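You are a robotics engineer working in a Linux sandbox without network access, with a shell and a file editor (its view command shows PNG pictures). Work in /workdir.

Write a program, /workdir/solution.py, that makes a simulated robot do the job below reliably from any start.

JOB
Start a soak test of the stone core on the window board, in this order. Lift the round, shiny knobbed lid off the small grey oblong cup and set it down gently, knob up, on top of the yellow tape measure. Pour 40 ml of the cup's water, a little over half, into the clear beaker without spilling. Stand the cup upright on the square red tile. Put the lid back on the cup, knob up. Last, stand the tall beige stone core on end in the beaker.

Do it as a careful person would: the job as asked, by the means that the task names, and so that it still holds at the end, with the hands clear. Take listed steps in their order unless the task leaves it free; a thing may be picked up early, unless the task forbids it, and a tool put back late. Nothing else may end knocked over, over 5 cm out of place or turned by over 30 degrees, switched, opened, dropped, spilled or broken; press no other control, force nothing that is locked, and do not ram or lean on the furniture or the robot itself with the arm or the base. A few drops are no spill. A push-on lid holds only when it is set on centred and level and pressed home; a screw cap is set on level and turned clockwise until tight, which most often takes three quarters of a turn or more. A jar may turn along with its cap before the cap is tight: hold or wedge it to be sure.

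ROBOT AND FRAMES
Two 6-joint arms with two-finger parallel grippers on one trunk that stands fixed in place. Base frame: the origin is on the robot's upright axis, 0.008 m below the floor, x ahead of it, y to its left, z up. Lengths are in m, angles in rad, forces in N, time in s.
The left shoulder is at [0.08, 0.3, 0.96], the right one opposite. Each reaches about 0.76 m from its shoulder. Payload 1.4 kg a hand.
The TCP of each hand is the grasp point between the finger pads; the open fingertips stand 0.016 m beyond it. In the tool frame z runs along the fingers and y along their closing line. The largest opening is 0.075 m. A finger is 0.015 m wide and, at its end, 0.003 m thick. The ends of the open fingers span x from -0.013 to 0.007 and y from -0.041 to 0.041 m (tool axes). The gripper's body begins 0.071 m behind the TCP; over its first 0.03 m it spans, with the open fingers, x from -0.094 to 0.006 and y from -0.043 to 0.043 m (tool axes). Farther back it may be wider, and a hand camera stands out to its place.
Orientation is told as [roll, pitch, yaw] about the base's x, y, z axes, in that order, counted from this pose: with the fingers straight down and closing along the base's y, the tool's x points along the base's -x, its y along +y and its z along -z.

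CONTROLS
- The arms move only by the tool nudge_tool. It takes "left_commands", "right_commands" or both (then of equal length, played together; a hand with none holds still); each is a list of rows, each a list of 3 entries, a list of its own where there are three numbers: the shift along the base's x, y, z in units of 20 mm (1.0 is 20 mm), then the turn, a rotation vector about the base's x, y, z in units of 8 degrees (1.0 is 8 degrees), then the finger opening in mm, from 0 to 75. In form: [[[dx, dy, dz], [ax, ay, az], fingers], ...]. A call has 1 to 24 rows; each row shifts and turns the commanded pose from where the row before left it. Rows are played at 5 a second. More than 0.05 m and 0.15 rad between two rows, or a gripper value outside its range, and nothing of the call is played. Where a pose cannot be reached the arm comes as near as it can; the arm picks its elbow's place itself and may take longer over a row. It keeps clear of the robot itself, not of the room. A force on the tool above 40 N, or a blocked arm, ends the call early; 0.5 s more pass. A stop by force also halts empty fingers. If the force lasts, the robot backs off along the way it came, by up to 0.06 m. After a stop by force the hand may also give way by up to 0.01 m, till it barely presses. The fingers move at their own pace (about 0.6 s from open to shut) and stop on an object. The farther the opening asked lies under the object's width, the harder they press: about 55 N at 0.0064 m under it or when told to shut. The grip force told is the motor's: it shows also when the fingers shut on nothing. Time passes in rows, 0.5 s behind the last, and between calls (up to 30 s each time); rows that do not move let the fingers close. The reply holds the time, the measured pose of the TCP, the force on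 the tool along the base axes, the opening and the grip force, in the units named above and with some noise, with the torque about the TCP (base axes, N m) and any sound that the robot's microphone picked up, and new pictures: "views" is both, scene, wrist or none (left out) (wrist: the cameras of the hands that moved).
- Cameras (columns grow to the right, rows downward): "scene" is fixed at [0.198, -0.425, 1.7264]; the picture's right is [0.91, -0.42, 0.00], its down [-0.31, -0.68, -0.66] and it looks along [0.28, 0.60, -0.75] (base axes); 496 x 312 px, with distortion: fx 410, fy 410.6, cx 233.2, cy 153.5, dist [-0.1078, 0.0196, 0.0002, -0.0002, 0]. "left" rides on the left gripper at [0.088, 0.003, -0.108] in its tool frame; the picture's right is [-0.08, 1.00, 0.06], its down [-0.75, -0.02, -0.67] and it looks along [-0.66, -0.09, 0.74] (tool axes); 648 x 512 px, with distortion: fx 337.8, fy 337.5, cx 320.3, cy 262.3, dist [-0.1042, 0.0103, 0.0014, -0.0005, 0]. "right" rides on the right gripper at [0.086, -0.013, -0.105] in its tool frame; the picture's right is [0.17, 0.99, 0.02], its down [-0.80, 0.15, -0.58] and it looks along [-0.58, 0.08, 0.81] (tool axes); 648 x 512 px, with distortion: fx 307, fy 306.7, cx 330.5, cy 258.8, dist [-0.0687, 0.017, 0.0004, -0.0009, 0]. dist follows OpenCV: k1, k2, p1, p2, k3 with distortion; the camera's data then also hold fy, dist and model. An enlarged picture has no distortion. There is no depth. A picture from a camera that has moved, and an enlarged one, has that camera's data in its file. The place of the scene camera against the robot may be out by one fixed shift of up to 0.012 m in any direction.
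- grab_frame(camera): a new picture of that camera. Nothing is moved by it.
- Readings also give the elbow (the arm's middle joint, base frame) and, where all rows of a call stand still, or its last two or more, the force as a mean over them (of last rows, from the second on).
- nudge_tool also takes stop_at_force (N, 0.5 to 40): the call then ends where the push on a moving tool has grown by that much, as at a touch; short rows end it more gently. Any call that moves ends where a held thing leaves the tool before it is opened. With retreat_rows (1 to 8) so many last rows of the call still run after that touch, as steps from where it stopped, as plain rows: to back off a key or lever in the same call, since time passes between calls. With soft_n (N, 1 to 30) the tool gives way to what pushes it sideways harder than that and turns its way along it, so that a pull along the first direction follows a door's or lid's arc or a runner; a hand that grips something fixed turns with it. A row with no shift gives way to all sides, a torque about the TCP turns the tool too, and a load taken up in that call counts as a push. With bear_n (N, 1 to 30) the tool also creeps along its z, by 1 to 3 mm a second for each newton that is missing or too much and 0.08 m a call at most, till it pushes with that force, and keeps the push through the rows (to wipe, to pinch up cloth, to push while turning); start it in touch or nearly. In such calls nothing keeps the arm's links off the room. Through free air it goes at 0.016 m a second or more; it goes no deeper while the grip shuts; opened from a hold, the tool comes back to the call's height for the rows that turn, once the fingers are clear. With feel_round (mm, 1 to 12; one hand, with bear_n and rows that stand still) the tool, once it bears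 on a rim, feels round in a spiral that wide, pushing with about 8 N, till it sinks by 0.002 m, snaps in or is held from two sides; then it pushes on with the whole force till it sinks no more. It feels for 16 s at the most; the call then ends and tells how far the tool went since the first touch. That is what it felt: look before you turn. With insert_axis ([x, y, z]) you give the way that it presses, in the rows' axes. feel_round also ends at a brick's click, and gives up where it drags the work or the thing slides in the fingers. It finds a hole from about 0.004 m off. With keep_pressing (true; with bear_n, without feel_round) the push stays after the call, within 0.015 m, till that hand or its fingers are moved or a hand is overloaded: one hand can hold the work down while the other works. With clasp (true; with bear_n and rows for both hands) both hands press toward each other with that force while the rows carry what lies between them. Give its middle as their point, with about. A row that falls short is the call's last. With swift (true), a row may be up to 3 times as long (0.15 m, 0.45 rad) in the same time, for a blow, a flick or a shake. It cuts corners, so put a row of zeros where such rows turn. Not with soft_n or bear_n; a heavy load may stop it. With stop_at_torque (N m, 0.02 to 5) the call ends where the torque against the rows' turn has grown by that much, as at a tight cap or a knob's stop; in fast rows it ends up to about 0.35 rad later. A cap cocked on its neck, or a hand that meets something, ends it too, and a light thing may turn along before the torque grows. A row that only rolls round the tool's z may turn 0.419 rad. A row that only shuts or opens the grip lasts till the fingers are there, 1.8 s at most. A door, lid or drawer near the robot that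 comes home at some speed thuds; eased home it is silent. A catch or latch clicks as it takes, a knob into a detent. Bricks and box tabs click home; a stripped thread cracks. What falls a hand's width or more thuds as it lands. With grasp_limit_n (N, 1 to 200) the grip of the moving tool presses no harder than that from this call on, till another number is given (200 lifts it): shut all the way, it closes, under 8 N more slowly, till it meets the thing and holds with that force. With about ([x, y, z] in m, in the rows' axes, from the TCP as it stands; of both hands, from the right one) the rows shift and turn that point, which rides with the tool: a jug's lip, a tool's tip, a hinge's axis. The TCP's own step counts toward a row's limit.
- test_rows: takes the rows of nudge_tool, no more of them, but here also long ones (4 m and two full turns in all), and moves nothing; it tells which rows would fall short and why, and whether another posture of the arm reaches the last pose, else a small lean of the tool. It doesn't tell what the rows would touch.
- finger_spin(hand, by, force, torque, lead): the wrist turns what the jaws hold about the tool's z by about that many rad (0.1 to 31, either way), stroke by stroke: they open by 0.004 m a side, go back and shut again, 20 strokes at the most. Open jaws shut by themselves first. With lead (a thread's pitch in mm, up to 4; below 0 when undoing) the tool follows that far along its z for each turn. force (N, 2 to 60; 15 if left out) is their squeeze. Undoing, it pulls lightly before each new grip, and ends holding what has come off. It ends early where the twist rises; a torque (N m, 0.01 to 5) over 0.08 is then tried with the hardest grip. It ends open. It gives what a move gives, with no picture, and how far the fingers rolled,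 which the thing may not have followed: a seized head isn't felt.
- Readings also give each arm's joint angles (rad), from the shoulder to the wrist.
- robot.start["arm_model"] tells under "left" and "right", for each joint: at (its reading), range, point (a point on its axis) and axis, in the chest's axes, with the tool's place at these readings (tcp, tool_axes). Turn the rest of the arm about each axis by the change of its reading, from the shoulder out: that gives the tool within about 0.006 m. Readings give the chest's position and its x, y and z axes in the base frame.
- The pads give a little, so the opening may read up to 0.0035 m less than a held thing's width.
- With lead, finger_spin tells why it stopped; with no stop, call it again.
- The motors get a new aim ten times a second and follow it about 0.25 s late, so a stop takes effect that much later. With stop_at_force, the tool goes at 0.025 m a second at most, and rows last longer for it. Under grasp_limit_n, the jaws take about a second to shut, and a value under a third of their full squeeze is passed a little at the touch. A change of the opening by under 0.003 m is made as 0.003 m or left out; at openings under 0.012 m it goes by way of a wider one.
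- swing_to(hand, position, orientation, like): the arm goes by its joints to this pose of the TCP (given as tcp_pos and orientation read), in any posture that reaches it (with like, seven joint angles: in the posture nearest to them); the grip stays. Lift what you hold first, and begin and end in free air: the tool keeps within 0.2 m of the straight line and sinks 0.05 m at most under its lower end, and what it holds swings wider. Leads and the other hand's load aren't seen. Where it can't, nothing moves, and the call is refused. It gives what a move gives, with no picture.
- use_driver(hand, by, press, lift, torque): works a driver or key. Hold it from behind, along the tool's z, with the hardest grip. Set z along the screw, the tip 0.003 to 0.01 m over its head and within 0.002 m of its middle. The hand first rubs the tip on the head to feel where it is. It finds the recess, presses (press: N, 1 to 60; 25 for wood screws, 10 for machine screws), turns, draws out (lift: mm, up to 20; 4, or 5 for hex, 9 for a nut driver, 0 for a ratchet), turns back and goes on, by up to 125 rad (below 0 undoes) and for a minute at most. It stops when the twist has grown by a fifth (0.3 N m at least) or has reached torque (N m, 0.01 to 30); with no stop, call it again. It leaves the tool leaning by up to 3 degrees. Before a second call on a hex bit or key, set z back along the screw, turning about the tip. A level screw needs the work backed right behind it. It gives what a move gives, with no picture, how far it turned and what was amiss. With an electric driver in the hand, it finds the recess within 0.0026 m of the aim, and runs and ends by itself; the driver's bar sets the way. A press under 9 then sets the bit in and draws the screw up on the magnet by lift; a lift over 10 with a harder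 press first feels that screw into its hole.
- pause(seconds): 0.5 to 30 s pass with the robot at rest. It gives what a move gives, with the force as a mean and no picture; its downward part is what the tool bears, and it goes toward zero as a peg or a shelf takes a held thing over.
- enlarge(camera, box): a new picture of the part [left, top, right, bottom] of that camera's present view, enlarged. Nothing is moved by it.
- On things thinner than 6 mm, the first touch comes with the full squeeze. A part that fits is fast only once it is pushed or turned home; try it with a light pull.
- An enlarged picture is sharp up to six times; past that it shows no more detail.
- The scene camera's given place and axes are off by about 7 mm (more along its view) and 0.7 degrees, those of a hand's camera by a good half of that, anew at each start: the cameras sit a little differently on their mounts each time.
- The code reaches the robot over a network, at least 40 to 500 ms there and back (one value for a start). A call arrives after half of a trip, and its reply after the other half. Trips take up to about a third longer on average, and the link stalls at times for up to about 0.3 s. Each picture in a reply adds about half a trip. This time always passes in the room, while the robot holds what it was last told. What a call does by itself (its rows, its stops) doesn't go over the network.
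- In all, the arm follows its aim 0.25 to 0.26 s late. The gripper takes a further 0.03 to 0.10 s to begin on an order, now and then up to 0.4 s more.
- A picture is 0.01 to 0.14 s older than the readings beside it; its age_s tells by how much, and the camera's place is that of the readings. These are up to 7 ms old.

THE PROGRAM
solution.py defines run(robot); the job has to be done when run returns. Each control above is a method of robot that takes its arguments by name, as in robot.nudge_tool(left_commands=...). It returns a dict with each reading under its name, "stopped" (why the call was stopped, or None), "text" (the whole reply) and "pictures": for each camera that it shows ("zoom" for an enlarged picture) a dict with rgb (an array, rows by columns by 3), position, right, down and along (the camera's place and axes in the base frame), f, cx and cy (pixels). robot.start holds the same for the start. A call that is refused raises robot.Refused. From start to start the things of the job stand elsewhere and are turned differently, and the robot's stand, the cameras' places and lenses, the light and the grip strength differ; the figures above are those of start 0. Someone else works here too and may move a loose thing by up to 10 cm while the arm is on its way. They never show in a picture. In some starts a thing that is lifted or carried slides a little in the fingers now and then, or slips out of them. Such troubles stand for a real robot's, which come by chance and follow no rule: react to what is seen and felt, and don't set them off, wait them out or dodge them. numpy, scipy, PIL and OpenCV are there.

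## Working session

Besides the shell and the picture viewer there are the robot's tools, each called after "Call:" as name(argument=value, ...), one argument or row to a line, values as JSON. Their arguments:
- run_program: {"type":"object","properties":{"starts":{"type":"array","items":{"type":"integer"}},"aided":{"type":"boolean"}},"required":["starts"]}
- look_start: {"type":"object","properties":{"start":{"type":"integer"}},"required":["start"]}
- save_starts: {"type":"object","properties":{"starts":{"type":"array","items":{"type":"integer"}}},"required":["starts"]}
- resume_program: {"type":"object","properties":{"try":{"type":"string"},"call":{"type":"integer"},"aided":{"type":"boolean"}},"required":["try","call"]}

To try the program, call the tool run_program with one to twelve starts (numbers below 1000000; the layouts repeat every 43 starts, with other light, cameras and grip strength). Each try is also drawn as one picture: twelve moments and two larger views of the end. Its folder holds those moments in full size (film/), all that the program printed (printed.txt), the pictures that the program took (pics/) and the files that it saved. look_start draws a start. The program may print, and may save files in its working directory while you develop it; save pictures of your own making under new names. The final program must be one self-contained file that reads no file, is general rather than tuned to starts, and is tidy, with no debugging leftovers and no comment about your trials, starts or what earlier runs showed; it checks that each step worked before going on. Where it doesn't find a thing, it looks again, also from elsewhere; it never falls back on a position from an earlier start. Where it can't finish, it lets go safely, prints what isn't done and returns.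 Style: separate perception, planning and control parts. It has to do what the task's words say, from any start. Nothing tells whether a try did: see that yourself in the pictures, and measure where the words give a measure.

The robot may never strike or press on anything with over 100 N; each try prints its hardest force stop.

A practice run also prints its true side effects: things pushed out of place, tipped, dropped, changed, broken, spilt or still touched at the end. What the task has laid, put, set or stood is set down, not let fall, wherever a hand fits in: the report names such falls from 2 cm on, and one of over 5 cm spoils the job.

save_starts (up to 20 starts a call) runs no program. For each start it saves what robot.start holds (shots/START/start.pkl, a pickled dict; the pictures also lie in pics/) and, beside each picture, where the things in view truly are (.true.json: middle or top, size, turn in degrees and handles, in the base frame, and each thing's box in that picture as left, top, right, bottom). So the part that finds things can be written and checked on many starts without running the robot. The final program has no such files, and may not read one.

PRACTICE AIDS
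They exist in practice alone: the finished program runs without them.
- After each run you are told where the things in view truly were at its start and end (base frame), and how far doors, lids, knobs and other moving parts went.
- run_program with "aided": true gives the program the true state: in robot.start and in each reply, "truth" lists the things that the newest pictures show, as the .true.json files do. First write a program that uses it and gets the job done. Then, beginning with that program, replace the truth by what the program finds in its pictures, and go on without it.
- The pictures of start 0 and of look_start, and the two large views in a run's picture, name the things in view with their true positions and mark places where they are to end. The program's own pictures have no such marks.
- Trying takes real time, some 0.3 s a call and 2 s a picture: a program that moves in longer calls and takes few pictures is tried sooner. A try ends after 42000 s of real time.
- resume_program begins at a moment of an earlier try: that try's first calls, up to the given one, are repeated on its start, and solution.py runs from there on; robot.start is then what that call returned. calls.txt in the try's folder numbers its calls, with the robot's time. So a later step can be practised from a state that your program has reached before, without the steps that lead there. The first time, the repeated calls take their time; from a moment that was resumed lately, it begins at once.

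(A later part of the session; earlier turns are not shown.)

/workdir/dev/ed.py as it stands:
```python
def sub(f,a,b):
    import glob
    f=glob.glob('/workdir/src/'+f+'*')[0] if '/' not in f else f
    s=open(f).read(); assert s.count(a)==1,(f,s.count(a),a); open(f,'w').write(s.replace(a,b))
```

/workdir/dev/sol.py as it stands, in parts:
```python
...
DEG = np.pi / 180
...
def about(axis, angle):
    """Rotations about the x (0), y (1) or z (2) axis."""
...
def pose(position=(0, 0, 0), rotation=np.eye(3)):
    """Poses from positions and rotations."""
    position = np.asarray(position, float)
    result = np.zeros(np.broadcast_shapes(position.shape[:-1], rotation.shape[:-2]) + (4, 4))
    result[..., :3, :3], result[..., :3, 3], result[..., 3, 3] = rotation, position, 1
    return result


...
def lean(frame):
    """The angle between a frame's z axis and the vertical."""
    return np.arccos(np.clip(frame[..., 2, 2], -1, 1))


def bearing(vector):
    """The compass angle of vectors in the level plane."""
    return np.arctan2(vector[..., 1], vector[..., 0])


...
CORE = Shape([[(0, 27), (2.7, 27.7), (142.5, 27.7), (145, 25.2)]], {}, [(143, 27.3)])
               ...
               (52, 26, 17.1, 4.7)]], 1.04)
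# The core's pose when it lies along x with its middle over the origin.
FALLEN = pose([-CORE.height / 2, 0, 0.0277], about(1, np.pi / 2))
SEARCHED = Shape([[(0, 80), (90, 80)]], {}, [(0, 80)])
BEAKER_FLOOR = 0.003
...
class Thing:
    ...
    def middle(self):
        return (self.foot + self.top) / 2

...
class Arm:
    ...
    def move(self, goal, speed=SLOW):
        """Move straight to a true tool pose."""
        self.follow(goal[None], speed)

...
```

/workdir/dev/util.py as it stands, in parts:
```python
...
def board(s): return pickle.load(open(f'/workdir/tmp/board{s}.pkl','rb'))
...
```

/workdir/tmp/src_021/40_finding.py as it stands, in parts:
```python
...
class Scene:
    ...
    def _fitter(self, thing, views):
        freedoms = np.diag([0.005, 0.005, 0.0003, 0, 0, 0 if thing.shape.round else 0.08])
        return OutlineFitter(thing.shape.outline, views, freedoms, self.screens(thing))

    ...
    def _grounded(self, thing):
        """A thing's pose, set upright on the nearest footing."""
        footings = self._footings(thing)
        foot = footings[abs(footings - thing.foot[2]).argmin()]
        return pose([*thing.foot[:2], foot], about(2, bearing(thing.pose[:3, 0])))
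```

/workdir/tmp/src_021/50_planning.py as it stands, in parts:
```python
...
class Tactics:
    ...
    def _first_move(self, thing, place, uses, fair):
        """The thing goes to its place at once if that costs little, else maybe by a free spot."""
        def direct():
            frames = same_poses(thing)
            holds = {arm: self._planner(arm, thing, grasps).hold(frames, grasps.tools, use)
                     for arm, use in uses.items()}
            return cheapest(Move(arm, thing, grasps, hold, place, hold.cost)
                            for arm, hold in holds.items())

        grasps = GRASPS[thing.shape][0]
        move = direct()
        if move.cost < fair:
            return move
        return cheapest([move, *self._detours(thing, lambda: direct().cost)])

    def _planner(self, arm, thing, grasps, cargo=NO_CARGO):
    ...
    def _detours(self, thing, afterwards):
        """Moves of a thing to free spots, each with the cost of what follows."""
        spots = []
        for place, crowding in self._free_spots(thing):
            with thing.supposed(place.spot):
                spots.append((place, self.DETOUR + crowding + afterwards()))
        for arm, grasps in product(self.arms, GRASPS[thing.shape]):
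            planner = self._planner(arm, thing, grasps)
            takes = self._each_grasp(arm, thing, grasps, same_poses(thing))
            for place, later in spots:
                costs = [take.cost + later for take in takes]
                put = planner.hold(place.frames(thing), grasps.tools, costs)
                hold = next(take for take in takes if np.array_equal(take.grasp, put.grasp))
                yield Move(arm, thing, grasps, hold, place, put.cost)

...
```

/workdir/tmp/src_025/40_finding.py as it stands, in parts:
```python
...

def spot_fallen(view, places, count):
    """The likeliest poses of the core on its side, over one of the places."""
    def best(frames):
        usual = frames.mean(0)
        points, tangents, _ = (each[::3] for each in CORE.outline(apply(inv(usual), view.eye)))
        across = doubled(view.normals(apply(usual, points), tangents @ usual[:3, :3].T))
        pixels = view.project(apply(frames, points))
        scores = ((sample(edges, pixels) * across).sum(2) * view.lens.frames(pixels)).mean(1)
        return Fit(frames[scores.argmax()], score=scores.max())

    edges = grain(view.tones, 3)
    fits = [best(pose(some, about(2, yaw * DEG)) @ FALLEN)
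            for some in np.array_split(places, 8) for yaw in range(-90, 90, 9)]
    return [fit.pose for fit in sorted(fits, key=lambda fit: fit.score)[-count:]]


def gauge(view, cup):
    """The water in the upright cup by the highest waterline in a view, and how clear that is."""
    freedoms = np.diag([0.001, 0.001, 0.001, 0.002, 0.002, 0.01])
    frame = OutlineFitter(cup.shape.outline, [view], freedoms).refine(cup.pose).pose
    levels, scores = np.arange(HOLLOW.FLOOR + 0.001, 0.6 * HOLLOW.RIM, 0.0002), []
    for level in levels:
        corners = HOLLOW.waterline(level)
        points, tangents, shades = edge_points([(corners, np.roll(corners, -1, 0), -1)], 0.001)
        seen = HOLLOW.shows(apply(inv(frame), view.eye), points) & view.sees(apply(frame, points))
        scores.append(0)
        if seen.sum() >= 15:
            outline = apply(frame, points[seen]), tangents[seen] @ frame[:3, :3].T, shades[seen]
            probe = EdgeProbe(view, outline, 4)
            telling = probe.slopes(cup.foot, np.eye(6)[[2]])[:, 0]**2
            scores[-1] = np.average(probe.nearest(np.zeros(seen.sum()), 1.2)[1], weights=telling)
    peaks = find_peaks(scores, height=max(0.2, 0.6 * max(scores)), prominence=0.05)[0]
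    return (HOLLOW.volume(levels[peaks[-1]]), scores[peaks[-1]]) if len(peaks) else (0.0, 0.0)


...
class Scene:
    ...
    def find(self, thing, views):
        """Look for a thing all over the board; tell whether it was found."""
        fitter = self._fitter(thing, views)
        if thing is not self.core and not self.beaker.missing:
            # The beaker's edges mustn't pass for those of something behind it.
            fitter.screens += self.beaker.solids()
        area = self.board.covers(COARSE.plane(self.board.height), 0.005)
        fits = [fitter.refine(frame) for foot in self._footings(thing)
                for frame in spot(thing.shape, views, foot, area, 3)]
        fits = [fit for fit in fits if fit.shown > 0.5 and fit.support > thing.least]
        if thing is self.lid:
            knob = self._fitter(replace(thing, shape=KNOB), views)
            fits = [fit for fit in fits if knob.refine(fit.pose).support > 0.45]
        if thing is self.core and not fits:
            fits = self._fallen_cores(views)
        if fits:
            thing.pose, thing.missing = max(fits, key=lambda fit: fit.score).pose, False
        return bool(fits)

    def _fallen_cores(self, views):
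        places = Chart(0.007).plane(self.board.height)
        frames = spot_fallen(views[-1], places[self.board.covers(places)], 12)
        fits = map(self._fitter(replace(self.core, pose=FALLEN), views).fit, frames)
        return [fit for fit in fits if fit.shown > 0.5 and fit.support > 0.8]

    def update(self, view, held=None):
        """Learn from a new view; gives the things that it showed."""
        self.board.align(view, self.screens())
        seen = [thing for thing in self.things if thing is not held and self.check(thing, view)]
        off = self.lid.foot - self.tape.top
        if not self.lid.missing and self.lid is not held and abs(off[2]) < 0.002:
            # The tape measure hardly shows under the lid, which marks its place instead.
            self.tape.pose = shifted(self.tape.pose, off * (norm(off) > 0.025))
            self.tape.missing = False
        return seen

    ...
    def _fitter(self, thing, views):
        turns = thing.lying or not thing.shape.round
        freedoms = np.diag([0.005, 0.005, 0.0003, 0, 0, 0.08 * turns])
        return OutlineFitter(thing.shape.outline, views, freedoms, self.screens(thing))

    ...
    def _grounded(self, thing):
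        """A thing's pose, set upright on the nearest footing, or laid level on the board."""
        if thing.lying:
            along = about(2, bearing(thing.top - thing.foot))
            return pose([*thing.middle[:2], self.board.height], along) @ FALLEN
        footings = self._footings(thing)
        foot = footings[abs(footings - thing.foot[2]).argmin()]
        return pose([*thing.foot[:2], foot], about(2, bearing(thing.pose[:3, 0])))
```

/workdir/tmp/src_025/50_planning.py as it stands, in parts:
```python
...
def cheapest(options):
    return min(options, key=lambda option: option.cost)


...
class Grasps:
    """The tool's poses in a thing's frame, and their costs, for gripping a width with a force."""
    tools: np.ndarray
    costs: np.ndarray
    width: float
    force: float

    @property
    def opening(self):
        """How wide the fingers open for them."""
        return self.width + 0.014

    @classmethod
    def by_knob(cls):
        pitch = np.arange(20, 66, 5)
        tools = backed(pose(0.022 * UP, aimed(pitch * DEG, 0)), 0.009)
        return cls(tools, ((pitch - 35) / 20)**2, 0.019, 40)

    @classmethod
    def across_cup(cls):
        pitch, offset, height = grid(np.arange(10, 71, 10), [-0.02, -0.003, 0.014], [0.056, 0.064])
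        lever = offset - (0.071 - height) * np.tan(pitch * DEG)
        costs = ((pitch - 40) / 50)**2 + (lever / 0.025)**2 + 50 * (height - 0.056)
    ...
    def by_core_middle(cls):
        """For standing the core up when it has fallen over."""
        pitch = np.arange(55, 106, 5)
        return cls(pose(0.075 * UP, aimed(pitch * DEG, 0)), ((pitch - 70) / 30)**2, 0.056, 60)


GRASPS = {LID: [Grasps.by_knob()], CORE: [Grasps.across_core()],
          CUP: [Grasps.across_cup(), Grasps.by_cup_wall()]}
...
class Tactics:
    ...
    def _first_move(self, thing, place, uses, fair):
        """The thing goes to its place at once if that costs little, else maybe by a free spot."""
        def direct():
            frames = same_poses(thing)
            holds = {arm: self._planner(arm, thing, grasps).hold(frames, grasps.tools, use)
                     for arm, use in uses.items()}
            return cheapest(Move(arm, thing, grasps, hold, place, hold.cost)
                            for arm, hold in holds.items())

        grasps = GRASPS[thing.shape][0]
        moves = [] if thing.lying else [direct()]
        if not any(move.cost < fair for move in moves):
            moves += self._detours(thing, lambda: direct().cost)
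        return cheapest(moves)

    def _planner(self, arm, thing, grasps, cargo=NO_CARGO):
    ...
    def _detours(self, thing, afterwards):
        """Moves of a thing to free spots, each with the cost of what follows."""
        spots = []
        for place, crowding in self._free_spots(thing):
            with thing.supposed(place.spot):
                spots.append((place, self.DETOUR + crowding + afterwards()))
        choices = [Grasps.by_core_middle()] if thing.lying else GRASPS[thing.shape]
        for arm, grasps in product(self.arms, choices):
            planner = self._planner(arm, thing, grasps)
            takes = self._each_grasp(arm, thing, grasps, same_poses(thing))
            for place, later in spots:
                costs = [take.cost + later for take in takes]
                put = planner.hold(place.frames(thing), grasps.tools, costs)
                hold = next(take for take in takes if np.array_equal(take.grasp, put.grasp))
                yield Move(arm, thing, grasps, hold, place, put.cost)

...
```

```bash
cd /workdir && cat > tmp/e30.py <<'EOF'
import sys,re; sys.path.insert(0,'dev')
from ed import sub
sub('25',"""# The core's pose when it lies along x with its middle over the origin.
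FALLEN = pose([-CORE.height / 2, 0, 0.0277], about(1, np.pi / 2))
""","")
sub('25',"""    @property
    def lying(self):
        return self.shape is CORE and lean(self.pose) > 45 * DEG

""","")
s=open('src/40_finding.py').read()
sub('40',s[s.index('def spot_fallen'):s.index('def gauge')],"")
sub('40',s[s.index('    def _fallen_cores'):s.index('    def update')],"")
sub('40',"""        if thing is self.core and not fits:
            fits = self._fallen_cores(views)
""","")
sub('40',"""        turns = thing.lying or not thing.shape.round
        freedoms = np.diag([0.005, 0.005, 0.0003, 0, 0, 0.08 * turns])
""","""        freedoms = np.diag([0.005, 0.005, 0.0003, 0, 0, 0 if thing.shape.round else 0.08])
""")
sub('40',''' nearest footing, or laid level on the board."""
        if thing.lying:
            along = about(2, bearing(thing.top - thing.foot))
            return pose([*thing.middle[:2], self.board.height], along) @ FALLEN
''',''' nearest footing."""
''')
s=open('src/50_planning.py').read()
a=s.index('\n    @classmethod\n    def by_core_middle'); sub('50',s[a:s.index('\n\nGRASPS')],"")
sub('50',"""        moves = [] if thing.lying else [direct()]
        if not any(move.cost < fair for move in moves):
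            moves += self._detours(thing, lambda: direct().cost)
        return cheapest(moves)
""","""        move = direct()
        if move.cost < fair:
            return move
        return cheapest([move, *self._detours(thing, lambda: direct().cost)])
""")
sub('50',"""        choices = [Grasps.by_core_middle()] if thing.lying else GRASPS[thing.shape]
        for arm, grasps in product(self.arms, choices):
""","""        for arm, grasps in product(self.arms, GRASPS[thing.shape]):
""")
EOF
python3 tmp/e30.py && python3 dev/build.py dev/spy.py dev/dry.py && grep -n "lying\|FALLEN\|fallen" src/*; python3 -m pyflakes dev/sol.py 2>&1 | head; sed -n 70,84p src/50_planning.py
```

```text
python3.13: No module named pyflakes
            [0, 0.0282, 0.068] + np.outer(end, [0, 0.02, 0]), about(0, -HOLLOW.SLOPE))
        tools = walls @ pose(rotation=aimed(pitch * DEG, heading))
        return cls(tools, 4 + ((pitch - 35) / 30)**2, 0.003, 45)

    @classmethod
    def across_core(cls):
        pitch, height = grid(np.arange(30, 91, 10), [0.116, 0.128])
        costs = ((pitch - 50) / 50)**2 + (height - 0.116) / 0.04
        return cls(pose(np.outer(height, UP), aimed(pitch * DEG, 0)), costs, 0.056, 60)


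GRASPS = {LID: [Grasps.by_knob()], CORE: [Grasps.across_core()],
          CUP: [Grasps.across_cup(), Grasps.by_cup_wall()]}
```

Call:
run_program(
  starts=[172,173,176,178,179,180,182,183],
  aided=true,
)

```text
start 172: the program ran to its end; ended at 230 s after 163 calls; force stops 0; side effects: none; picture: runs/026_start172/film.png
truly, at the start (base frame, m): plug middle [0.442, -0.056, 0.961], turned 100.0 degrees; tape measure middle [0.431, 0.08, 0.899], turned 145.0 degrees; gauging cup middle [0.442, -0.056, 0.91], turned 100.0 degrees; test beaker middle [0.55, 0.109, 0.918], turned 87.0 degrees; lifted quarry tile middle [0.505, 0.3, 0.883], turned 157.0 degrees; stone core middle [0.543, -0.148, 0.945], turned -9.0 degrees; yellow card middle [0.402, -0.178, 0.874], its own corners [[0.381, -0.148, 0.873], [0.374, -0.202, 0.873], [0.424, -0.208, 0.873], [0.43, -0.154, 0.873]], 100% lying open; scrap of red barrier tape middle [0.493, -0.242, 0.878], its own corners [[0.414, -0.227, 0.873], [0.421, -0.278, 0.877], [0.572, -0.258, 0.875], [0.567, -0.209, 0.873]], 81% lying open; tape measure hook middle [0.398, 0.103, 0.885], slid to -0.0 (shut 0.0, open 0.07); laser level power button middle [0.521, 0.597, 0.915], slid to -0.0 (shut 0.0, open 0.003); laser level middle [0.584, 0.573, 0.993], turned -111.0 degrees
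truly, at the end (base frame, m): plug middle [0.506, 0.297, 0.981], turned 139.0 degrees; tape measure middle [0.431, 0.081, 0.899], turned 145.0 degrees; gauging cup middle [0.507, 0.297, 0.93], turned 180.0 degrees; test beaker middle [0.553, 0.107, 0.918], turned 87.0 degrees; lifted quarry tile middle [0.505, 0.3, 0.883], turned 157.0 degrees; stone core middle [0.557, 0.103, 0.949], turned 2.0 degrees; yellow card middle [0.402, -0.178, 0.874], its own corners [[0.381, -0.148, 0.873], [0.374, -0.202, 0.873], [0.424, -0.208, 0.873], [0.43, -0.154, 0.873]], 100% lying open; laser level middle [0.584, 0.573, 0.993], turned -111.0 degrees; scrap of red barrier tape middle [0.493, -0.242, 0.878], its own corners [[0.414, -0.227, 0.873], [0.421, -0.278, 0.877], [0.572, -0.258, 0.875], [0.567, -0.209, 0.873]], 81% lying open
truly, parts that move: tape measure hook slides from 0 (shut) to 70 (open) mm: -0 at the start, -0 to -0 on the way, -0 at the end; laser level power button slides from 0 (shut) to 3 (open) mm: -0 at the start, -0 to -0 on the way, -0 at the end; laser level head turns from 0 (shut) to 360 (open) degrees: 0 at the start, 0 to 0 on the way, 0 at the end; front window right casement turns from 0 (shut) to 75 (open) degrees: 0 at the start, 0 to 0 on the way, 0 at the end
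Done: find the things
Done: set the lid on the tape measure
Trouble: the right arm stopped: a pose was out of reach
Poured 40.8 ml of 112.1 ml.
Done: pour 40 ml into the beaker and stand the cup on the tile
Done: put the lid back on the cup
Done: stand the core in the beaker
Done: check that all still stands in its place

start 173: the program ran to its end; ended at 131 s after 68 calls; force stops 0; side effects: none; picture: runs/026_start173/film.png
truly, at the start (base frame, m): plug middle [0.44, 0.013, 0.949], turned -112.0 degrees; tape measure middle [0.493, 0.134, 0.887], turned 108.0 degrees; gauging cup middle [0.44, 0.013, 0.898], turned -112.0 degrees; test beaker middle [0.515, 0.258, 0.905], turned -1.0 degrees; lifted quarry tile middle [0.465, 0.485, 0.87], turned -172.0 degrees; stone core middle [0.558, -0.023, 0.933], turned 1.0 degrees; yellow card middle [0.423, -0.098, 0.861], its own corners [[0.395, -0.074, 0.86], [0.401, -0.128, 0.86], [0.451, -0.123, 0.86], [0.445, -0.068, 0.86]], 100% lying open; scrap of red barrier tape middle [0.526, -0.14, 0.866], its own corners [[0.446, -0.143, 0.86], [0.464, -0.191, 0.864], [0.607, -0.137, 0.862], [0.59, -0.091, 0.86]], 81% lying open; laser level middle [0.428, 0.674, 0.981], turned -98.0 degrees
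truly, at the end (base frame, m): plug middle [0.44, 0.013, 0.949], turned -112.0 degrees; tape measure middle [0.493, 0.134, 0.887], turned 108.0 degrees; gauging cup middle [0.44, 0.013, 0.898], turned -112.0 degrees; test beaker middle [0.515, 0.258, 0.905], turned -1.0 degrees; lifted quarry tile middle [0.465, 0.485, 0.87], turned -172.0 degrees; stone core middle [0.558, -0.023, 0.933], turned 1.0 degrees; laser level middle [0.428, 0.674, 0.981], turned -98.0 degrees
truly, parts that move: tape measure hook slides from 0 (shut) to 72 (open) mm: -0 at the start, -0 to -0 on the way, -0 at the end; front window right casement turns from 0 (shut) to 75 (open) degrees: 0 at the start, 0 to 0 on the way, 0 at the end; laser level head turns from 0 (shut) to 360 (open) degrees: 0 at the start, 0 to 0 on the way, 0 at the end; laser level power button slides from 0 (shut) to 3 (open) mm: -0 at the start, -0 to -0 on the way, -0 at the end
Done: find the things
Trouble: there is no room for the hand at the lid
Trouble: there is no room for the hand at the lid
Trouble: the core can't be found
Trouble: there is no room for the hand at the lid
Trouble: there is no room for the hand at the lid
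Trouble: there is no room for the hand at the lid
Trouble: there is no room for the hand at the lid
Trouble: there is no room for the hand at the lid
NOT done: set the lid on the tape measure
NOT done: pour 40 ml into the beaker and stand the cup on the tile
NOT done: put the lid back on the cup
NOT done: stand the core in the beaker
NOT done: check that all still stands in its place

start 176: the program ran to its end; ended at 201 s after 129 calls; force stops 0; side effects: none; picture: runs/026_start176/film.png
truly, at the start (base frame, m): plug middle [0.503, 0.1, 0.947], turned -139.0 degrees; tape measure middle [0.352, 0.107, 0.886], turned 125.0 degrees; gauging cup middle [0.503, 0.1, 0.896], turned 41.0 degrees; test beaker middle [0.512, 0.242, 0.903], turned -103.0 degrees; lifted quarry tile middle [0.439, 0.472, 0.868], turned -2.0 degrees; stone core middle [0.431, -0.017, 0.931], turned 64.0 degrees; tape measure hook middle [0.327, 0.142, 0.871], slid to -0.0 (shut 0.0, open 0.075); yellow card middle [0.362, -0.06, 0.859], its own corners [[0.335, -0.035, 0.858], [0.34, -0.09, 0.858], [0.39, -0.085, 0.858], [0.385, -0.031, 0.858]], 100% lying open; laser level middle [0.381, 0.712, 0.979], turned -99.0 degrees; scrap of red barrier tape middle [0.465, -0.104, 0.864], its own corners [[0.384, -0.105, 0.858], [0.402, -0.154, 0.862], [0.546, -0.103, 0.86], [0.53, -0.056, 0.858]], 81% lying open
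truly, at the end (base frame, m): plug middle [0.44, 0.471, 0.967], turned -130.0 degrees; tape measure middle [0.352, 0.107, 0.886], turned 125.0 degrees; gauging cup middle [0.44, 0.472, 0.916], turned 51.0 degrees; test beaker middle [0.512, 0.242, 0.903], turned -103.0 degrees; lifted quarry tile middle [0.439, 0.472, 0.868], turned -2.0 degrees; stone core middle [0.517, 0.242, 0.935], turned 104.0 degrees; laser level middle [0.381, 0.712, 0.979], turned -99.0 degrees; yellow card middle [0.362, -0.06, 0.859], its own corners [[0.335, -0.035, 0.858], [0.34, -0.09, 0.858], [0.39, -0.085, 0.858], [0.385, -0.031, 0.858]], 100% lying open
truly, parts that move: tape measure hook slides from 0 (shut) to 75 (open) mm: -0 at the start, -0 to -0 on the way, -0 at the end; front window right casement turns from 0 (shut) to 75 (open) degrees: 0 at the start, 0 to 0 on the way, 0 at the end; laser level head turns from 0 (shut) to 360 (open) degrees: 0 at the start, 0 to 0 on the way, 0 at the end; laser level power button slides from 0 (shut) to 3 (open) mm: -0 at the start, -0 to -0 on the way, -0 at the end
Done: find the things
Done: set the lid on the tape measure
Poured 40.0 ml of 112.1 ml.
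Done: pour 40 ml into the beaker and stand the cup on the tile
Done: put the lid back on the cup
Done: stand the core in the beaker
Done: check that all still stands in its place

start 178: the program ran to its end; ended at 317 s after 207 calls; force stops 0; side effects: none; picture: runs/026_start178/film.png
truly, at the start (base frame, m): plug middle [0.593, -0.08, 0.948], turned 33.0 degrees; tape measure middle [0.596, 0.055, 0.886], turned -155.0 degrees; gauging cup middle [0.593, -0.08, 0.897], turned 33.0 degrees; test beaker middle [0.622, 0.164, 0.905], turned -82.0 degrees; lifted quarry tile middle [0.582, 0.359, 0.87], turned 175.0 degrees; stone core middle [0.703, -0.152, 0.932], turned 104.0 degrees; yellow card middle [0.528, -0.192, 0.861], its own corners [[0.504, -0.164, 0.86], [0.501, -0.219, 0.86], [0.551, -0.221, 0.86], [0.554, -0.166, 0.86]], 100% lying open; scrap of red barrier tape middle [0.623, -0.25, 0.866], its own corners [[0.543, -0.24, 0.86], [0.554, -0.29, 0.864], [0.703, -0.26, 0.862], [0.694, -0.211, 0.86]], 81% lying open; tape measure hook middle [0.559, 0.037, 0.872], slid to -0.0 (shut 0.0, open 0.071); laser level power button middle [0.589, 0.589, 0.902], slid to -0.0 (shut 0.0, open 0.003); laser level middle [0.654, 0.57, 0.981], turned -107.0 degrees
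truly, at the end (base frame, m): plug middle [0.586, 0.362, 0.968], turned 53.0 degrees; tape measure middle [0.596, 0.055, 0.886], turned -155.0 degrees; gauging cup middle [0.584, 0.361, 0.917], turned 30.0 degrees; test beaker middle [0.622, 0.164, 0.905], turned -82.0 degrees; lifted quarry tile middle [0.582, 0.359, 0.87], turned 175.0 degrees; stone core middle [0.626, 0.162, 0.936], turned 159.0 degrees
truly, parts that move: tape measure hook slides from 0 (shut) to 71 (open) mm: -0 at the start, -0 to -0 on the way, -0 at the end; laser level power button slides from 0 (shut) to 3 (open) mm: -0 at the start, -0 to -0 on the way, -0 at the end; laser level head turns from 0 (shut) to 360 (open) degrees: 0 at the start, 0 to 0 on the way, 0 at the end; front window right casement turns from 0 (shut) to 75 (open) degrees: 0 at the start, 0 to 0 on the way, 0 at the end
Done: find the things
Done: set the lid on the tape measure
Trouble: the hand has no room to set the cup down
Trouble: the cup wasn't taken up for pouring
Poured 39.2 ml of 111.3 ml.
Done: pour 40 ml into the beaker and stand the cup on the tile
Done: put the lid back on the cup
Done: stand the core in the beaker
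Done: check that all still stands in its place

start 179: the program ran to its end; ended at 222 s after 142 calls; force stops 0; side effects: none; picture: runs/026_start179/film.png
truly, at the start (base frame, m): plug middle [0.525, 0.067, 0.951], turned -67.0 degrees; tape measure middle [0.394, 0.071, 0.889], turned -119.0 degrees; gauging cup middle [0.514, 0.076, 0.9], turned 152.0 degrees; test beaker middle [0.52, 0.246, 0.908], turned -44.0 degrees; lifted quarry tile middle [0.413, 0.408, 0.873], turned 77.0 degrees; stone core middle [0.553, -0.026, 0.935], turned 91.0 degrees; yellow card middle [0.389, -0.081, 0.864], its own corners [[0.362, -0.056, 0.863], [0.367, -0.111, 0.863], [0.417, -0.106, 0.863], [0.411, -0.051, 0.863]], 100% lying open; scrap of red barrier tape middle [0.492, -0.124, 0.868], its own corners [[0.412, -0.126, 0.863], [0.429, -0.174, 0.867], [0.573, -0.122, 0.865], [0.557, -0.075, 0.863]], 81% lying open; laser level middle [0.402, 0.691, 0.983], turned -98.0 degrees
truly, at the end (base frame, m): plug middle [0.416, 0.408, 0.971], turned -38.0 degrees; tape measure middle [0.395, 0.071, 0.889], turned -119.0 degrees; gauging cup middle [0.416, 0.409, 0.92], turned -160.0 degrees; test beaker middle [0.52, 0.246, 0.908], turned -44.0 degrees; lifted quarry tile middle [0.413, 0.408, 0.873], turned 77.0 degrees; stone core middle [0.524, 0.245, 0.939], turned 103.0 degrees; laser level middle [0.402, 0.691, 0.983], turned -98.0 degrees
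truly, parts that move: front window right casement turns from 0 (shut) to 75 (open) degrees: 0 at the start, 0 to 0 on the way, 0 at the end; tape measure hook slides from 0 (shut) to 71 (open) mm: -0 at the start, -0 to -0 on the way, -0 at the end; laser level head turns from 0 (shut) to 360 (open) degrees: 0 at the start, 0 to 0 on the way, 0 at the end
Done: find the things
Done: set the lid on the tape measure
Poured 40.0 ml of 112.1 ml.
Done: pour 40 ml into the beaker and stand the cup on the tile
Done: put the lid back on the cup
Trouble: the left arm stopped: stopped in row 5 (left hand): the held thing left the tool; the commanded pose is now the measured one
Done: stand the core in the beaker
Done: check that all still stands in its place

start 180: the program ran to its end; ended at 276 s after 155 calls; force stops 0; side effects: none; picture: runs/026_start180/film.png
truly, at the start (base frame, m): plug middle [0.522, 0.103, 0.956], turned -130.0 degrees; tape measure middle [0.392, 0.124, 0.895], turned -35.0 degrees; gauging cup middle [0.522, 0.103, 0.905], turned -130.0 degrees; test beaker middle [0.518, 0.232, 0.913], turned 5.0 degrees; lifted quarry tile middle [0.482, 0.367, 0.878], turned -170.0 degrees; stone core middle [0.561, -0.041, 0.94], turned -62.0 degrees; yellow card middle [0.4, -0.075, 0.869], its own corners [[0.375, -0.048, 0.868], [0.376, -0.103, 0.868], [0.426, -0.102, 0.868], [0.425, -0.047, 0.868]], 100% lying open; laser level middle [0.464, 0.695, 0.989], turned -102.0 degrees
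truly, at the end (base frame, m): plug middle [0.484, 0.368, 0.976], turned -109.0 degrees; tape measure middle [0.392, 0.124, 0.895], turned -35.0 degrees; gauging cup middle [0.483, 0.368, 0.925], turned -170.0 degrees; test beaker middle [0.518, 0.232, 0.913], turned 5.0 degrees; lifted quarry tile middle [0.482, 0.367, 0.878], turned -170.0 degrees; stone core middle [0.52, 0.232, 0.944], turned -62.0 degrees; laser level middle [0.464, 0.695, 0.989], turned -102.0 degrees
truly, parts that move: laser level head turns from 0 (shut) to 360 (open) degrees: 0 at the start, 0 to 0 on the way, 0 at the end; front window right casement turns from 0 (shut) to 75 (open) degrees: 0 at the start, 0 to 0 on the way, 0 at the end; tape measure hook slides from 0 (shut) to 73 (open) mm: -0 at the start, -0 to -0 on the way, -0 at the end
Done: find the things
Done: set the lid on the tape measure
Poured 40.0 ml of 111.3 ml.
Done: pour 40 ml into the beaker and stand the cup on the tile
Done: put the lid back on the cup
Done: stand the core in the beaker
Done: check that all still stands in its place

start 182: the program ran to its end; ended at 248 s after 164 calls; force stops 0; side effects: none; picture: runs/026_start182/film.png
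truly, at the start (base frame, m): plug middle [0.43, 0.017, 0.96], turned -152.0 degrees; tape measure middle [0.386, 0.147, 0.898], turned 106.0 degrees; gauging cup middle [0.43, 0.017, 0.909], turned -152.0 degrees; test beaker middle [0.531, 0.221, 0.917], turned -116.0 degrees; lifted quarry tile middle [0.458, 0.414, 0.882], turned -166.0 degrees; stone core middle [0.552, -0.044, 0.944], turned 63.0 degrees; yellow card middle [0.399, -0.108, 0.873], its own corners [[0.372, -0.082, 0.872], [0.377, -0.137, 0.872], [0.426, -0.133, 0.872], [0.422, -0.078, 0.872]], 100% lying open; scrap of red barrier tape middle [0.502, -0.153, 0.877], its own corners [[0.421, -0.153, 0.872], [0.437, -0.202, 0.876], [0.582, -0.153, 0.874], [0.567, -0.106, 0.872]], 81% lying open; laser level middle [0.43, 0.664, 0.992], turned -100.0 degrees
truly, at the end (base frame, m): plug middle [0.462, 0.414, 0.98], turned -101.0 degrees; tape measure middle [0.386, 0.147, 0.898], turned 106.0 degrees; gauging cup middle [0.461, 0.414, 0.929], turned -171.0 degrees; test beaker middle [0.531, 0.221, 0.917], turned -116.0 degrees; lifted quarry tile middle [0.458, 0.414, 0.882], turned -166.0 degrees; stone core middle [0.534, 0.221, 0.948], turned 73.0 degrees; laser level middle [0.43, 0.664, 0.992], turned -100.0 degrees; tape measure hook middle [0.375, 0.185, 0.884], slid to -0.0 (shut 0.0, open 0.069); yellow card middle [0.399, -0.108, 0.873], its own corners [[0.372, -0.082, 0.872], [0.377, -0.137, 0.872], [0.426, -0.133, 0.872], [0.422, -0.078, 0.872]], 100% lying open
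truly, parts that move: tape measure hook slides from 0 (shut) to 69 (open) mm: -0 at the start, -0 to -0 on the way, -0 at the end; front window right casement turns from 0 (shut) to 75 (open) degrees: 0 at the start, 0 to 0 on the way, 0 at the end; laser level head turns from 0 (shut) to 360 (open) degrees: 0 at the start, 0 to 0 on the way, 0 at the end; laser level power button slides from 0 (shut) to 3 (open) mm: -0 at the start, -0 to -0 on the way, -0 at the end
Trouble: the tape measure can't be found
Done: find the things
Done: set the lid on the tape measure
Poured 40.8 ml of 112.9 ml.
Done: pour 40 ml into the beaker and stand the cup on the tile
Done: put the lid back on the cup
Done: stand the core in the beaker
Done: check that all still stands in its place

start 183: the program ran to its end; ended at 288 s after 199 calls; force stops 0; side effects: none; picture: runs/026_start183/film.png
truly, at the start (base frame, m): plug middle [0.552, -0.002, 0.959], turned -116.0 degrees; tape measure middle [0.592, 0.106, 0.898], turned 95.0 degrees; gauging cup middle [0.557, -0.026, 0.908], turned -127.0 degrees; test beaker middle [0.681, 0.133, 0.916], turned 74.0 degrees; lifted quarry tile middle [0.578, 0.304, 0.881], turned 3.0 degrees; stone core middle [0.722, -0.095, 0.943], turned 161.0 degrees; yellow card middle [0.553, -0.136, 0.872], its own corners [[0.526, -0.11, 0.871], [0.529, -0.164, 0.871], [0.579, -0.162, 0.871], [0.576, -0.107, 0.871]], 100% lying open; tape measure hook middle [0.588, 0.148, 0.883], slid to -0.0 (shut 0.0, open 0.073); scrap of red barrier tape middle [0.654, -0.183, 0.876], its own corners [[0.573, -0.182, 0.871], [0.589, -0.23, 0.875], [0.734, -0.185, 0.873], [0.72, -0.137, 0.871]], 81% lying open; laser level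 middle [0.599, 0.635, 0.991], turned -101.0 degrees; laser level head middle [0.604, 0.634, 1.026], turned to 0.0 degrees (shut 0.0, open 360.0)
truly, at the end (base frame, m): plug middle [0.579, 0.303, 0.979], turned -65.0 degrees; tape measure middle [0.593, 0.106, 0.898], turned 95.0 degrees; gauging cup middle [0.58, 0.304, 0.928], turned -171.0 degrees; test beaker middle [0.681, 0.133, 0.916], turned 74.0 degrees; lifted quarry tile middle [0.578, 0.304, 0.881], turned 3.0 degrees; stone core middle [0.682, 0.132, 0.947], turned -168.0 degrees; laser level head middle [0.604, 0.634, 1.026], turned to 0.0 degrees (shut 0.0, open 360.0); laser level middle [0.599, 0.635, 0.991], turned -101.0 degrees
truly, parts that move: tape measure hook slides from 0 (shut) to 73 (open) mm: -0 at the start, -0 to -0 on the way, -0 at the end; laser level head turns from 0 (shut) to 360 (open) degrees: 0 at the start, 0 to 0 on the way, 0 at the end; laser level power button slides from 0 (shut) to 3 (open) mm: -0 at the start, -0 to -0 on the way, -0 at the end; front window right casement turns from 0 (shut) to 75 (open) degrees: 0 at the start, 0 to 0 on the way, 0 at the end
Done: find the things
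Done: set the lid on the tape measure
Trouble: the left arm stopped: stopped in row 5 (left hand): the held thing left the tool; the commanded pose is now the measured one
Poured 40.0 ml of 112.1 ml.
Done: pour 40 ml into the beaker and stand the cup on the tile
Done: put the lid back on the cup
Done: stand the core in the beaker
Done: check that all still stands in its place
```

```bash
cd /workdir; head -60 runs/026_start173/trace.txt | cut -c1-250; cat dev/util.py | head -120
```

```text
[1 1s]    mv r 1 at [ 303 -298  884] err [-2.1  0.1 -1.8] [0.1 0.5 0.1] open 30.5
[2 3s]    mv r 6 at [ 263 -298  894] err [-1.8 -0.1  0.5] [0.1 0.2 0.1] open 30.5
[3 7s]    mv r 13 at [ 199 -450 1060] err [-3.1  1.6  0.8] [-0.4  0.3 -0.5] open 30.5
[4 9s]    mv l 7 at [ 290  300 1059] err [-0.3 -0.7  0.1] [-0.1  0.2 -0.1] open 75.0
[5 11s]    mv l 4 at [ 300  299 1080] err [-1.1  0.5 -1.3] [ 0.2  0.  -0.3] open 75.0
[7 14s]    mv l 6 at [ 340  179 1070] err [-0.9 -0.6  0.6] [ 0.1 -0.3  0.2] open 75.0
[9 17s]    mv l 12 at [ 390  260 1170] err [ 0.4 -0.1  1.8] [ 0.  -0.1  0.1] open 75.0
[11 20s]    mv l 7 at [ 299  200 1070] err [-1.7  2.5  0.5] [-0.1  0.2 -0.1] open 75.0
[13 24s]    mv l 9 at [ 250  130 1140] err [ 0.6 -0.2 -1.7] [ 0.2  0.3 -0.1] open 75.0
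[15 27s]    mv l 10 at [ 370   89 1080] err [0.6 0.3 0.6] [-0.3  0.1 -0.1] open 75.0
[17 30s]    mv l 8 at [ 299  280 1070] err [-0.8  1.7 -1. ] [0.4 0.3 0.1] open 75.0
[19 36s]    mv l 13 at [ 380   39 1080] err [0.4 0.5 0.8] [-0.   0.3  0.2] open 75.0
[20 36s] == move left lid to tape measure pitch 30 cost 3.1
[20 36s] >> left take lid cpu 12
[21 50s]    mv l 12 at [ 415   42 1022] err [ 0.1  0.1 -0.3] [ 0.  -0.1 -0.2] open 32.8
[22 50s]    look +lid 100/84 [-0.3  0.4  0.3] +cup 79/95 [-0.2  0.4  0.1] +tape 59/94 [-0.4  0.6  0.3] ?core 60/20 [-0.4  0.4 -0.1]
[22 50s]      vs truth lid [ 6  5 -3] cup [ 6  5 -3] tape [ 4  5 -2]
[22 50s] !! TROUBLE in take there is no room for the hand at the lid
[22 50s] >> left back_off cpu 12
[23 54s]    mv l 8 at [ 388   65 1083] err [ 0.4 -0.3 -2.8] [0.1 0.3 0.2] open 32.8
[24 56s]    mv l 5 at [ 393   89 1083] err [ 1.1 -0.2 -1.9] [ 0.1  0.3 -0.2] open 32.8
[25 56s]    look +lid 100/77 [-0.1  0.1  0.6] +cup 64/95 [ 0.1 -0.1 -0. ] +tape 49/94 [0.1 0.1 0.3]
[25 56s]      vs truth lid [ 5  5 -2] cup [ 6  5 -3] tape [ 4  5 -2] core [0 9 0]
[25 56s] == move left lid to tape measure pitch 30 cost 3.0
[25 56s] >> left take lid cpu 13
[26 59s]    mv l 5 at [ 415   43 1023] err [-1.  -1.9  1.7] [-0.2 -0.2  0.1] open 32.8
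[27 59s]    look +lid 100/83 [ 0.2 -0.5  0.3] +cup 79/95 [-0.1 -0.3 -0. ] +tape 58/92 [-0.  -0.5  0.2] ?core 62/17 [ 6.1 -4.1 -0. ]
[27 59s]      vs truth lid [ 6  5 -3] cup [ 6  4 -3] tape [ 4  5 -2]
[27 59s] !! TROUBLE in take there is no room for the hand at the lid
[27 59s] >> left back_off cpu 13
[28 62s]    mv l 8 at [ 388   65 1084] err [ 1.1 -1.2 -2.3] [0.2 0.2 0. ] open 32.8
[29 62s]    look +lid 100/81 [0.1 0.3 0.3] +cup 80/94 [0.1 0.2 0. ] +tape 65/95 [0.3 0.3 0.2]
[29 62s]      vs truth lid [ 6  5 -3] cup [ 6  4 -3] tape [ 5  5 -2]
[30 66s]    mv l 6 at [ 347   80 1083] err [ 0.7 -0.9 -1.8] [ 0.1  0.2 -0.2] open 32.8
[31 66s]    look +lid 100/79 [-0.3  0.1  0.3] +cup 75/93 [ 0.1 -0.1 -0.3] +tape 66/94 [-0.3 -0.2  0.1]
[31 66s]      vs truth lid [ 5  5 -3] cup [ 6  4 -3] tape [ 4  5 -2]
[32 68s]    mv l 4 at [ 313   50 1076] err [0.6 0.1 0.9] [ 0.1 -0.2 -0.1] open 32.8
[33 68s]    look +lid 100/78 [-0.4 -0.3  0.5] +cup 79/90 [ 0.2 -0.2 -0.2] +tape 100/84 [-0.3 -0.4  0.2] +beak 41/82 [0.7 0.2 0.2]
[33 68s]      vs truth lid [ 5  5 -2] cup [ 6  4 -3] tape [ 4  5 -2] beak [ 5  5 -2]
[34 71s]    mv l 5 at [ 306  122 1076] err [-0.1 -0.1 -0.8] [0.2 0.2 0. ] open 32.8
[35 71s]    look +lid 100/74 [-0.3  0.3  0.3] +cup 79/91 [ 0.1 -0.2 -0.3] +tape 100/85 [-0.5  0.2  0.5] +beak 100/90 [-0.4  0.   0.4]
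[35 71s]      vs truth lid [ 5  5 -3] cup [ 6  4 -3] tape [ 4  5 -2] beak [ 5  5 -2]
[36 74s]    mv l 5 at [ 289  191 1053] err [ 0.4 -0.9  0.7] [-0.  -0.1 -0.2] open 32.8
[37 74s]    look +lid 100/77 [ 0.5 -0.1  0.1] +cup 77/76 [ 0.5 -0.4 -0.4] +tape 100/94 [-0.2  0.1  0.2] +beak 100/91 [ 0.3 -0.1  0.4] +tile 57/93 [1.2 0.5 0.3]
[37 74s]      vs truth lid [ 5  5 -3] cup [ 6  4 -3] tape [ 4  5 -2] beak [ 5  5 -2] tile [ 4  5 -2]
[38 77s]    mv l 5 at [ 333  261 1023] err [-0.5 -1.7 -1.3] [0.1 0.3 0.1] open 32.8
[39 77s]    look +tape 100/94 [-0.6  0.2  0.5] +beak 95/92 [0.2 0.  0.5] +tile 100/95 [-0.3  0.5  0.3]
[39 77s]      vs truth tape [ 4  5 -2] beak [ 5  5 -2] tile [ 3  6 -2]
[40 80s]    mv l 5 at [ 310  319 1083] err [-0.3 -1.5  1.7] [ 0.1 -0.3  0. ] open 32.8
[41 80s]    look .tape 21/96 [ 0.  -0.2  0.1] +beak 100/91 [-0.2 -0.4  0.2] +tile 100/99 [ 0.3 -0.1  0.7]
[41 80s]      vs truth beak [ 5  5 -2] tile [ 3  6 -2]
[41 80s] >> left back_off cpu 17
[42 84s]    mv l 8 at [ 268  297 1135] err [ 1.  -1.6 -0.2] [ 0.1  0.1 -0.3] open 32.8
[43 87s]    mv l 10 at [ 417  192 1112] err [-0.5 -0.2 -0.1] [0.  0.  0.4] open 32.8
[44 87s]    look +lid 100/75 [ 0.7 -0.1  0.1] +cup 78/91 [-0.6  0.9 -0. ] +tape 74/95 [ 0.8  0.3 -0. ] .beak 29/95 [-0.5  0.4  0.2]
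[44 87s]      vs truth lid [ 6  5 -3] cup [ 6  4 -3] tape [ 4  5 -3] core [ 7  5 -3]
[44 87s] == move left lid to tape measure pitch 30 cost 3.1
[44 87s] >> left take lid cpu 17
[45 90s]    mv l 7 at [ 415   43 1023] err [-0.3  1.  -0.6] [ 0.1 -0.1 -0. ] open 32.8
[46 90s]    look +lid 100/83 [-0.2 -0.3  0.3] +cup 79/96 [-0.2 -0.2 -0. ] +tape 63/93 [-0.  -0.2  0.3] ?core 60/35 [-0.7  0.   0.1]
import json,pickle,numpy as np,cv2
def truth(i):
    T={}
    for c in ['scene','left','right']:
        for t in json.load(open(f'/workdir/shots/{i}/pics/000_{c}.true.json'))['things']: T[t['name']]=t
    return T
def start(i): return pickle.load(open(f'/workdir/shots/{i}/start.pkl','rb'))
def proj(p,X):
    X=np.asarray(X,float); d=X-p['position']
    z=d@p['along']; x=d@p['right']/z; y=d@p['down']/z
    k=p.get('dist',np.zeros(5)); r=x*x+y*y; g=1+k[0]*r+k[1]*r*r
    return np.stack([p['f']*(x*g+2*k[2]*x*y+k[3]*(r+2*x*x))+p['cx'],p.get('fy',p['f'])*(y*g+k[2]*(r+2*y*y)+2*k[3]*x*y)+p['cy']],-1)
def sheet(ims,n,path,scale=1):
    h=max(i.shape[0] for i in ims); w=max(i.shape[1] for i in ims)
    ims=[cv2.copyMakeBorder(i if i.ndim==3 else cv2.cvtColor(i,cv2.COLOR_GRAY2RGB),0,h-i.shape[0],0,w-i.shape[1],cv2.BORDER_CONSTANT) for i in ims]
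    while len(ims)%n: ims.append(np.zeros_like(ims[0]))
    o=np.vstack([np.hstack(ims[i:i+n]) for i in range(0,len(ims),n)])
    if scale!=1: o=cv2.resize(o,None,fx=scale,fy=scale,interpolation=cv2.INTER_AREA if scale<1 else cv2.INTER_CUBIC)
    cv2.imwrite(path,o[...,::-1])
def circ(c,r,z,n=48):
    a=np.linspace(0,2*np.pi,n); return np.c_[c[0]+r*np.cos(a),c[1]+r*np.sin(a),z+0*a]
def rect(c,s,yaw,z):
    a=np.radians(yaw); u=np.array([np.cos(a),np.sin(a)]); v=np.array([-u[1],u[0]])
    P=[np.r_[np.array(c[:2])+i*u*s[0]/2+j*v*s[1]/2,z] for i,j in [(1,1),(1,-1),(-1,-1),(-1,1),(1,1)]]
    return np.vstack([np.linspace(P[i],P[i+1],10) for i in range(4)])
def curves(T):
    C=[]
    for n,t in T.items():
        if n in('plug',): C.append(circ(t['centre'],.034,t['foot_top_z'][0]))
        if n in('test beaker','stone core'): C+=[circ(t['centre'],t['size'][1]/2,z) for z in t['foot_top_z']]
        if n in('gauging cup','lifted quarry tile','tape measure'): C+=[rect(t['centre'],t['size'],t['yaw'],z) for z in t['foot_top_z']]
    return C
def draw(p,C,col=(0,255,0),im=None):
    im=p['rgb'].copy() if im is None else im
    for c in C:
        d=c-p['position']
        if ((d@p['along'])<0.4*np.linalg.norm(d,axis=1)).any(): continue
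        cv2.polylines(im,[np.round(proj(p,c)*16).astype(np.int32)],False,col,1,cv2.LINE_AA,4)
    return im
def runlog(n,s="*"):
    import glob; return pickle.load(open(glob.glob(f'/workdir/runs/{n:03d}_start{s}/log.pkl')[0],'rb'))
def flip(im): return np.ascontiguousarray(im[::-1,::-1])
def posture_of(r,side,link,load=0):
    import sol
    from scipy.spatial.transform import Rotation
    T=sol.pose(r[side+'_tcp_pos'],Rotation.from_euler('xyz',r[side+'_orientation']).as_matrix()@sol.FINGERS_DOWN)
    q=link.inverse(T)[0]; P=sol.Posture(T,q,r[side+'_opening'],load)
    if 'cmd' in r and r['cmd'][0]==side: P.way=-np.tanh((q-link.inverse(sol.pose(*r['cmd'][1:]))[0])/.004)
    return P
def dots(v,X,im=None,col=(0,255,0),k=1):
    if im is None: im=cv2.resize(v.rgb,None,fx=k,fy=k,interpolation=cv2.INTER_CUBIC)
    for u in v.project(X):
        x,y=np.round((u+.5)*k-.5).astype(int)
        if 0<=x<im.shape[1] and 0<=y<im.shape[0]: im[y,x]=col
    return im
def fat(v,X,k=1,im=None,col=(0,255,0)):
    if im is None: im=cv2.resize(v.rgb,None,fx=k,fy=k,interpolation=cv2.INTER_CUBIC)
    for u in v.project(X): cv2.circle(im,tuple(np.round(((u+.5)*k-.5)*16).astype(int).tolist()),12,col,-1,cv2.LINE_AA,4)
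    return im
def mkview(d,P,E):
    import sol
    v=sol.View.__new__(sol.View); v.rgb=d['rgb']; v.lens=sol.Lens.__new__(sol.Lens); v.lens.__dict__=d['lens']; v.given=d['given']; v.errors=E; v.posture=sol.Posture(**P) if P else None; v.place(); return v
def survey(s):
    import sol,glob
    o=pickle.load(open(sorted(glob.glob(f'/workdir/runs/*_start{s}/survey.pkl'))[-1],'rb')); E=sol.ArmErrors(sol.Linkage(start(s%43),'left'))
    return [mkview(d,P,E) for d,P in o['views']],o
NAMES={'plug':'LID','gauging cup':'CUP','test beaker':'BEAKER','stone core':'CORE','lifted quarry tile':'TILE','tape measure':'TAPE'}
def true_things(s):
    import sol
    T=truth(s%43) if isinstance(s,int) else s
    return {k:(getattr(sol,k),sol.pose([*T[n]['centre'][:2],T[n]['foot_top_z'][0]],sol.about(2,np.radians(T[n]['yaw'])))) for n,k in NAMES.items() if n in T}
def board(s): return pickle.load(open(f'/workdir/tmp/board{s}.pkl','rb'))
def crop(v,P,size=300,pad=8,marks=True):
    u=v.project(P); u=u[u[:,0]>-500]; c=(u.min(0)+u.max(0))/2; h=(u.max(0)-u.min(0)).max()/2+pad; k=size/2/h
    up=v.project(P.mean(0)+[0,0,.01])-v.project(P.mean(0)); up/=np.linalg.norm(up); R=k*np.array([[-up[1],up[0]],-up]); M=np.c_[R,size/2-R@c]
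    im=cv2.warpAffine(v.rgb,M,(size,size),flags=cv2.INTER_CUBIC)
    if marks:
        for x in u@R.T+M[:,2]: cv2.circle(im,tuple(np.round(x*16).astype(int).tolist()),8,(0,255,0),-1,cv2.LINE_AA,4)
    return im
def true_scene(s):
    import sol,types
    T=truth(s%43); B=sol.Board.__new__(sol.Board); B.height=T['gauging cup']['foot_top_z'][0]
    c=np.array([t['centre'] for n,t in T.items() if n.startswith('scrap')] or [t['centre'] for n,t in T.items() if n.startswith('yello')])[0]; l=np.array(T['laser level']['centre']) if 'laser level' in T else c+[0,.82,0]; loc=np.array([.143,.105,0] if any(n.startswith('scrap') for n in T) else [.045,.159,0])
    R=sol.about(2,sol.bearing(l-c)-sol.bearing(np.array([.142,.926,0])-loc)); o=c-R@loc; B.frame=sol.pose([*o[:2],B.height],R); S=sol.Scene(B)
    for k,(sh,P) in true_things(s).items(): t=getattr(S,k.lower()); t.pose=P; t.missing=False
    return S
def arm(s,side):
    import sol,types
    return sol.Hand(types.SimpleNamespace(start=start(s%43)),side)
def rec(n,s):
    f=open(f'/workdir/runs/{n:03d}_start{s}/rec.pkl','rb')
    while True:
        try: yield pickle.load(f)
        except EOFError: return
def calls(n,s,lo=0,hi=10**6):
    i=-1
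    for name,k,r in rec(n,s):
        if name!='joints': i+=1
        if i>hi: return
        if i>=lo: yield i,name,k,r
class Replay:
    """feeds a run's recorded replies to a (slightly) changed program"""
    Refused=KeyError
    def __init__(s,n,st,stop=10**6): s.it=((a,b,c) for a,b,c in rec(n,st) if a!='joints'); s.start=next(s.it)[2]; s.n=0; s.stop=stop; s.truth={}
    def __getattr__(s,name):
        def call(**k):
            if s.n>=s.stop: raise StopIteration
            a,b,c=next(s.it); s.n+=1; assert a==name,(s.n,a,name)
            s.truth.update({t['name']:t for t in c.get('truth') or []})
            return c
        return call
def samples(pat='*'):
    "yields (run name, Scene as after the look, sample)"
    import glob,sol
    for f in sorted(glob.glob(f'/workdir/tmp/ups{pat}.pkl')):
        B,size,ups=pickle.load(open(f,'rb'))
        for u in ups:
            S=sol.Scene(B); S.tape.shape=sol.TAPE.scaled(size)
            for t in S.things: t.pose,t.missing=u['after'][t.name]
            yield f[16:-4],S,u
```

```bash
cd /workdir && cat tmp/v1.py; OMP_NUM_THREADS=1 python3 tmp/v1.py 26 173 '[22,25,29,31]' 2 1; cat tmp/s1.py; ls tmp/ups* | wc -l
```

```text
import sys; sys.path.insert(0,'/workdir/dev')
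from util import *
n,s=map(int,sys.argv[1:3]); L=eval(sys.argv[3]); ims=[]
for i,name,k,r in calls(n,s):
    if i in L and r.get('pictures'):
        for p in r['pictures'].values(): im=flip(p['rgb']); cv2.putText(im,str(i),(5,25),0,.8,(255,255,0),2); ims.append(im)
sheet(ims,int(sys.argv[4]) if len(sys.argv)>4 else 3,'tmp/a.png',float(sys.argv[5]) if len(sys.argv)>5 else 1)
"""dump seat() and update() samples by replaying runs with their own code: tmp/ups{n}_{s}.pkl"""
import sys,types,importlib; sys.path.insert(0,'/workdir/dev')
from util import *
from copy import deepcopy,copy
cv2.setNumThreads(1)
n=int(sys.argv[1])
for s in eval(sys.argv[2]):
    src=open(f'runs/{n:03d}_start{s}/solution.py').read(); sol=types.ModuleType('sol'); sys.modules['sol']=sol
    exec(src.split('import pickle as _pk')[0],sol.__dict__)
    if 'def _dry' in src: exec('def _dry'+src.split('def _dry')[1],sol.__dict__)
    sol._say=lambda *a:None; sol.print=lambda *a:None
    st=sol.seat; up=sol.Scene.update; ups=[]; G=[None]
    def seat_(v,t,g):
        r=st(v,t,g); G[0]=(g,r); return r
    def update(self,v,held=None):
        state=lambda:{t.name:(t.pose.copy(),t.missing) for t in self.things}
        before=state(); r=up(self,v,held); w=copy(v); w.__dict__.pop('tones',None)
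        ups.append(dict(n=R.n,view=deepcopy(w),held=held and held.name,grip=held and G[0],before=before,after=state(),truth=deepcopy(R.truth))); return r
    sol.seat=seat_; sol.Scene.update=update; R=Replay(n,s); J=sol.Job(R)
    try: J.run()
    except (StopIteration,AssertionError) as e: print('ended',repr(e))
    print(s,R.n,len(ups)); pickle.dump((J.scene.board,J.scene.tape.shape.size,ups),open(f'tmp/ups{n}_{s}.pkl','wb'))
44
```

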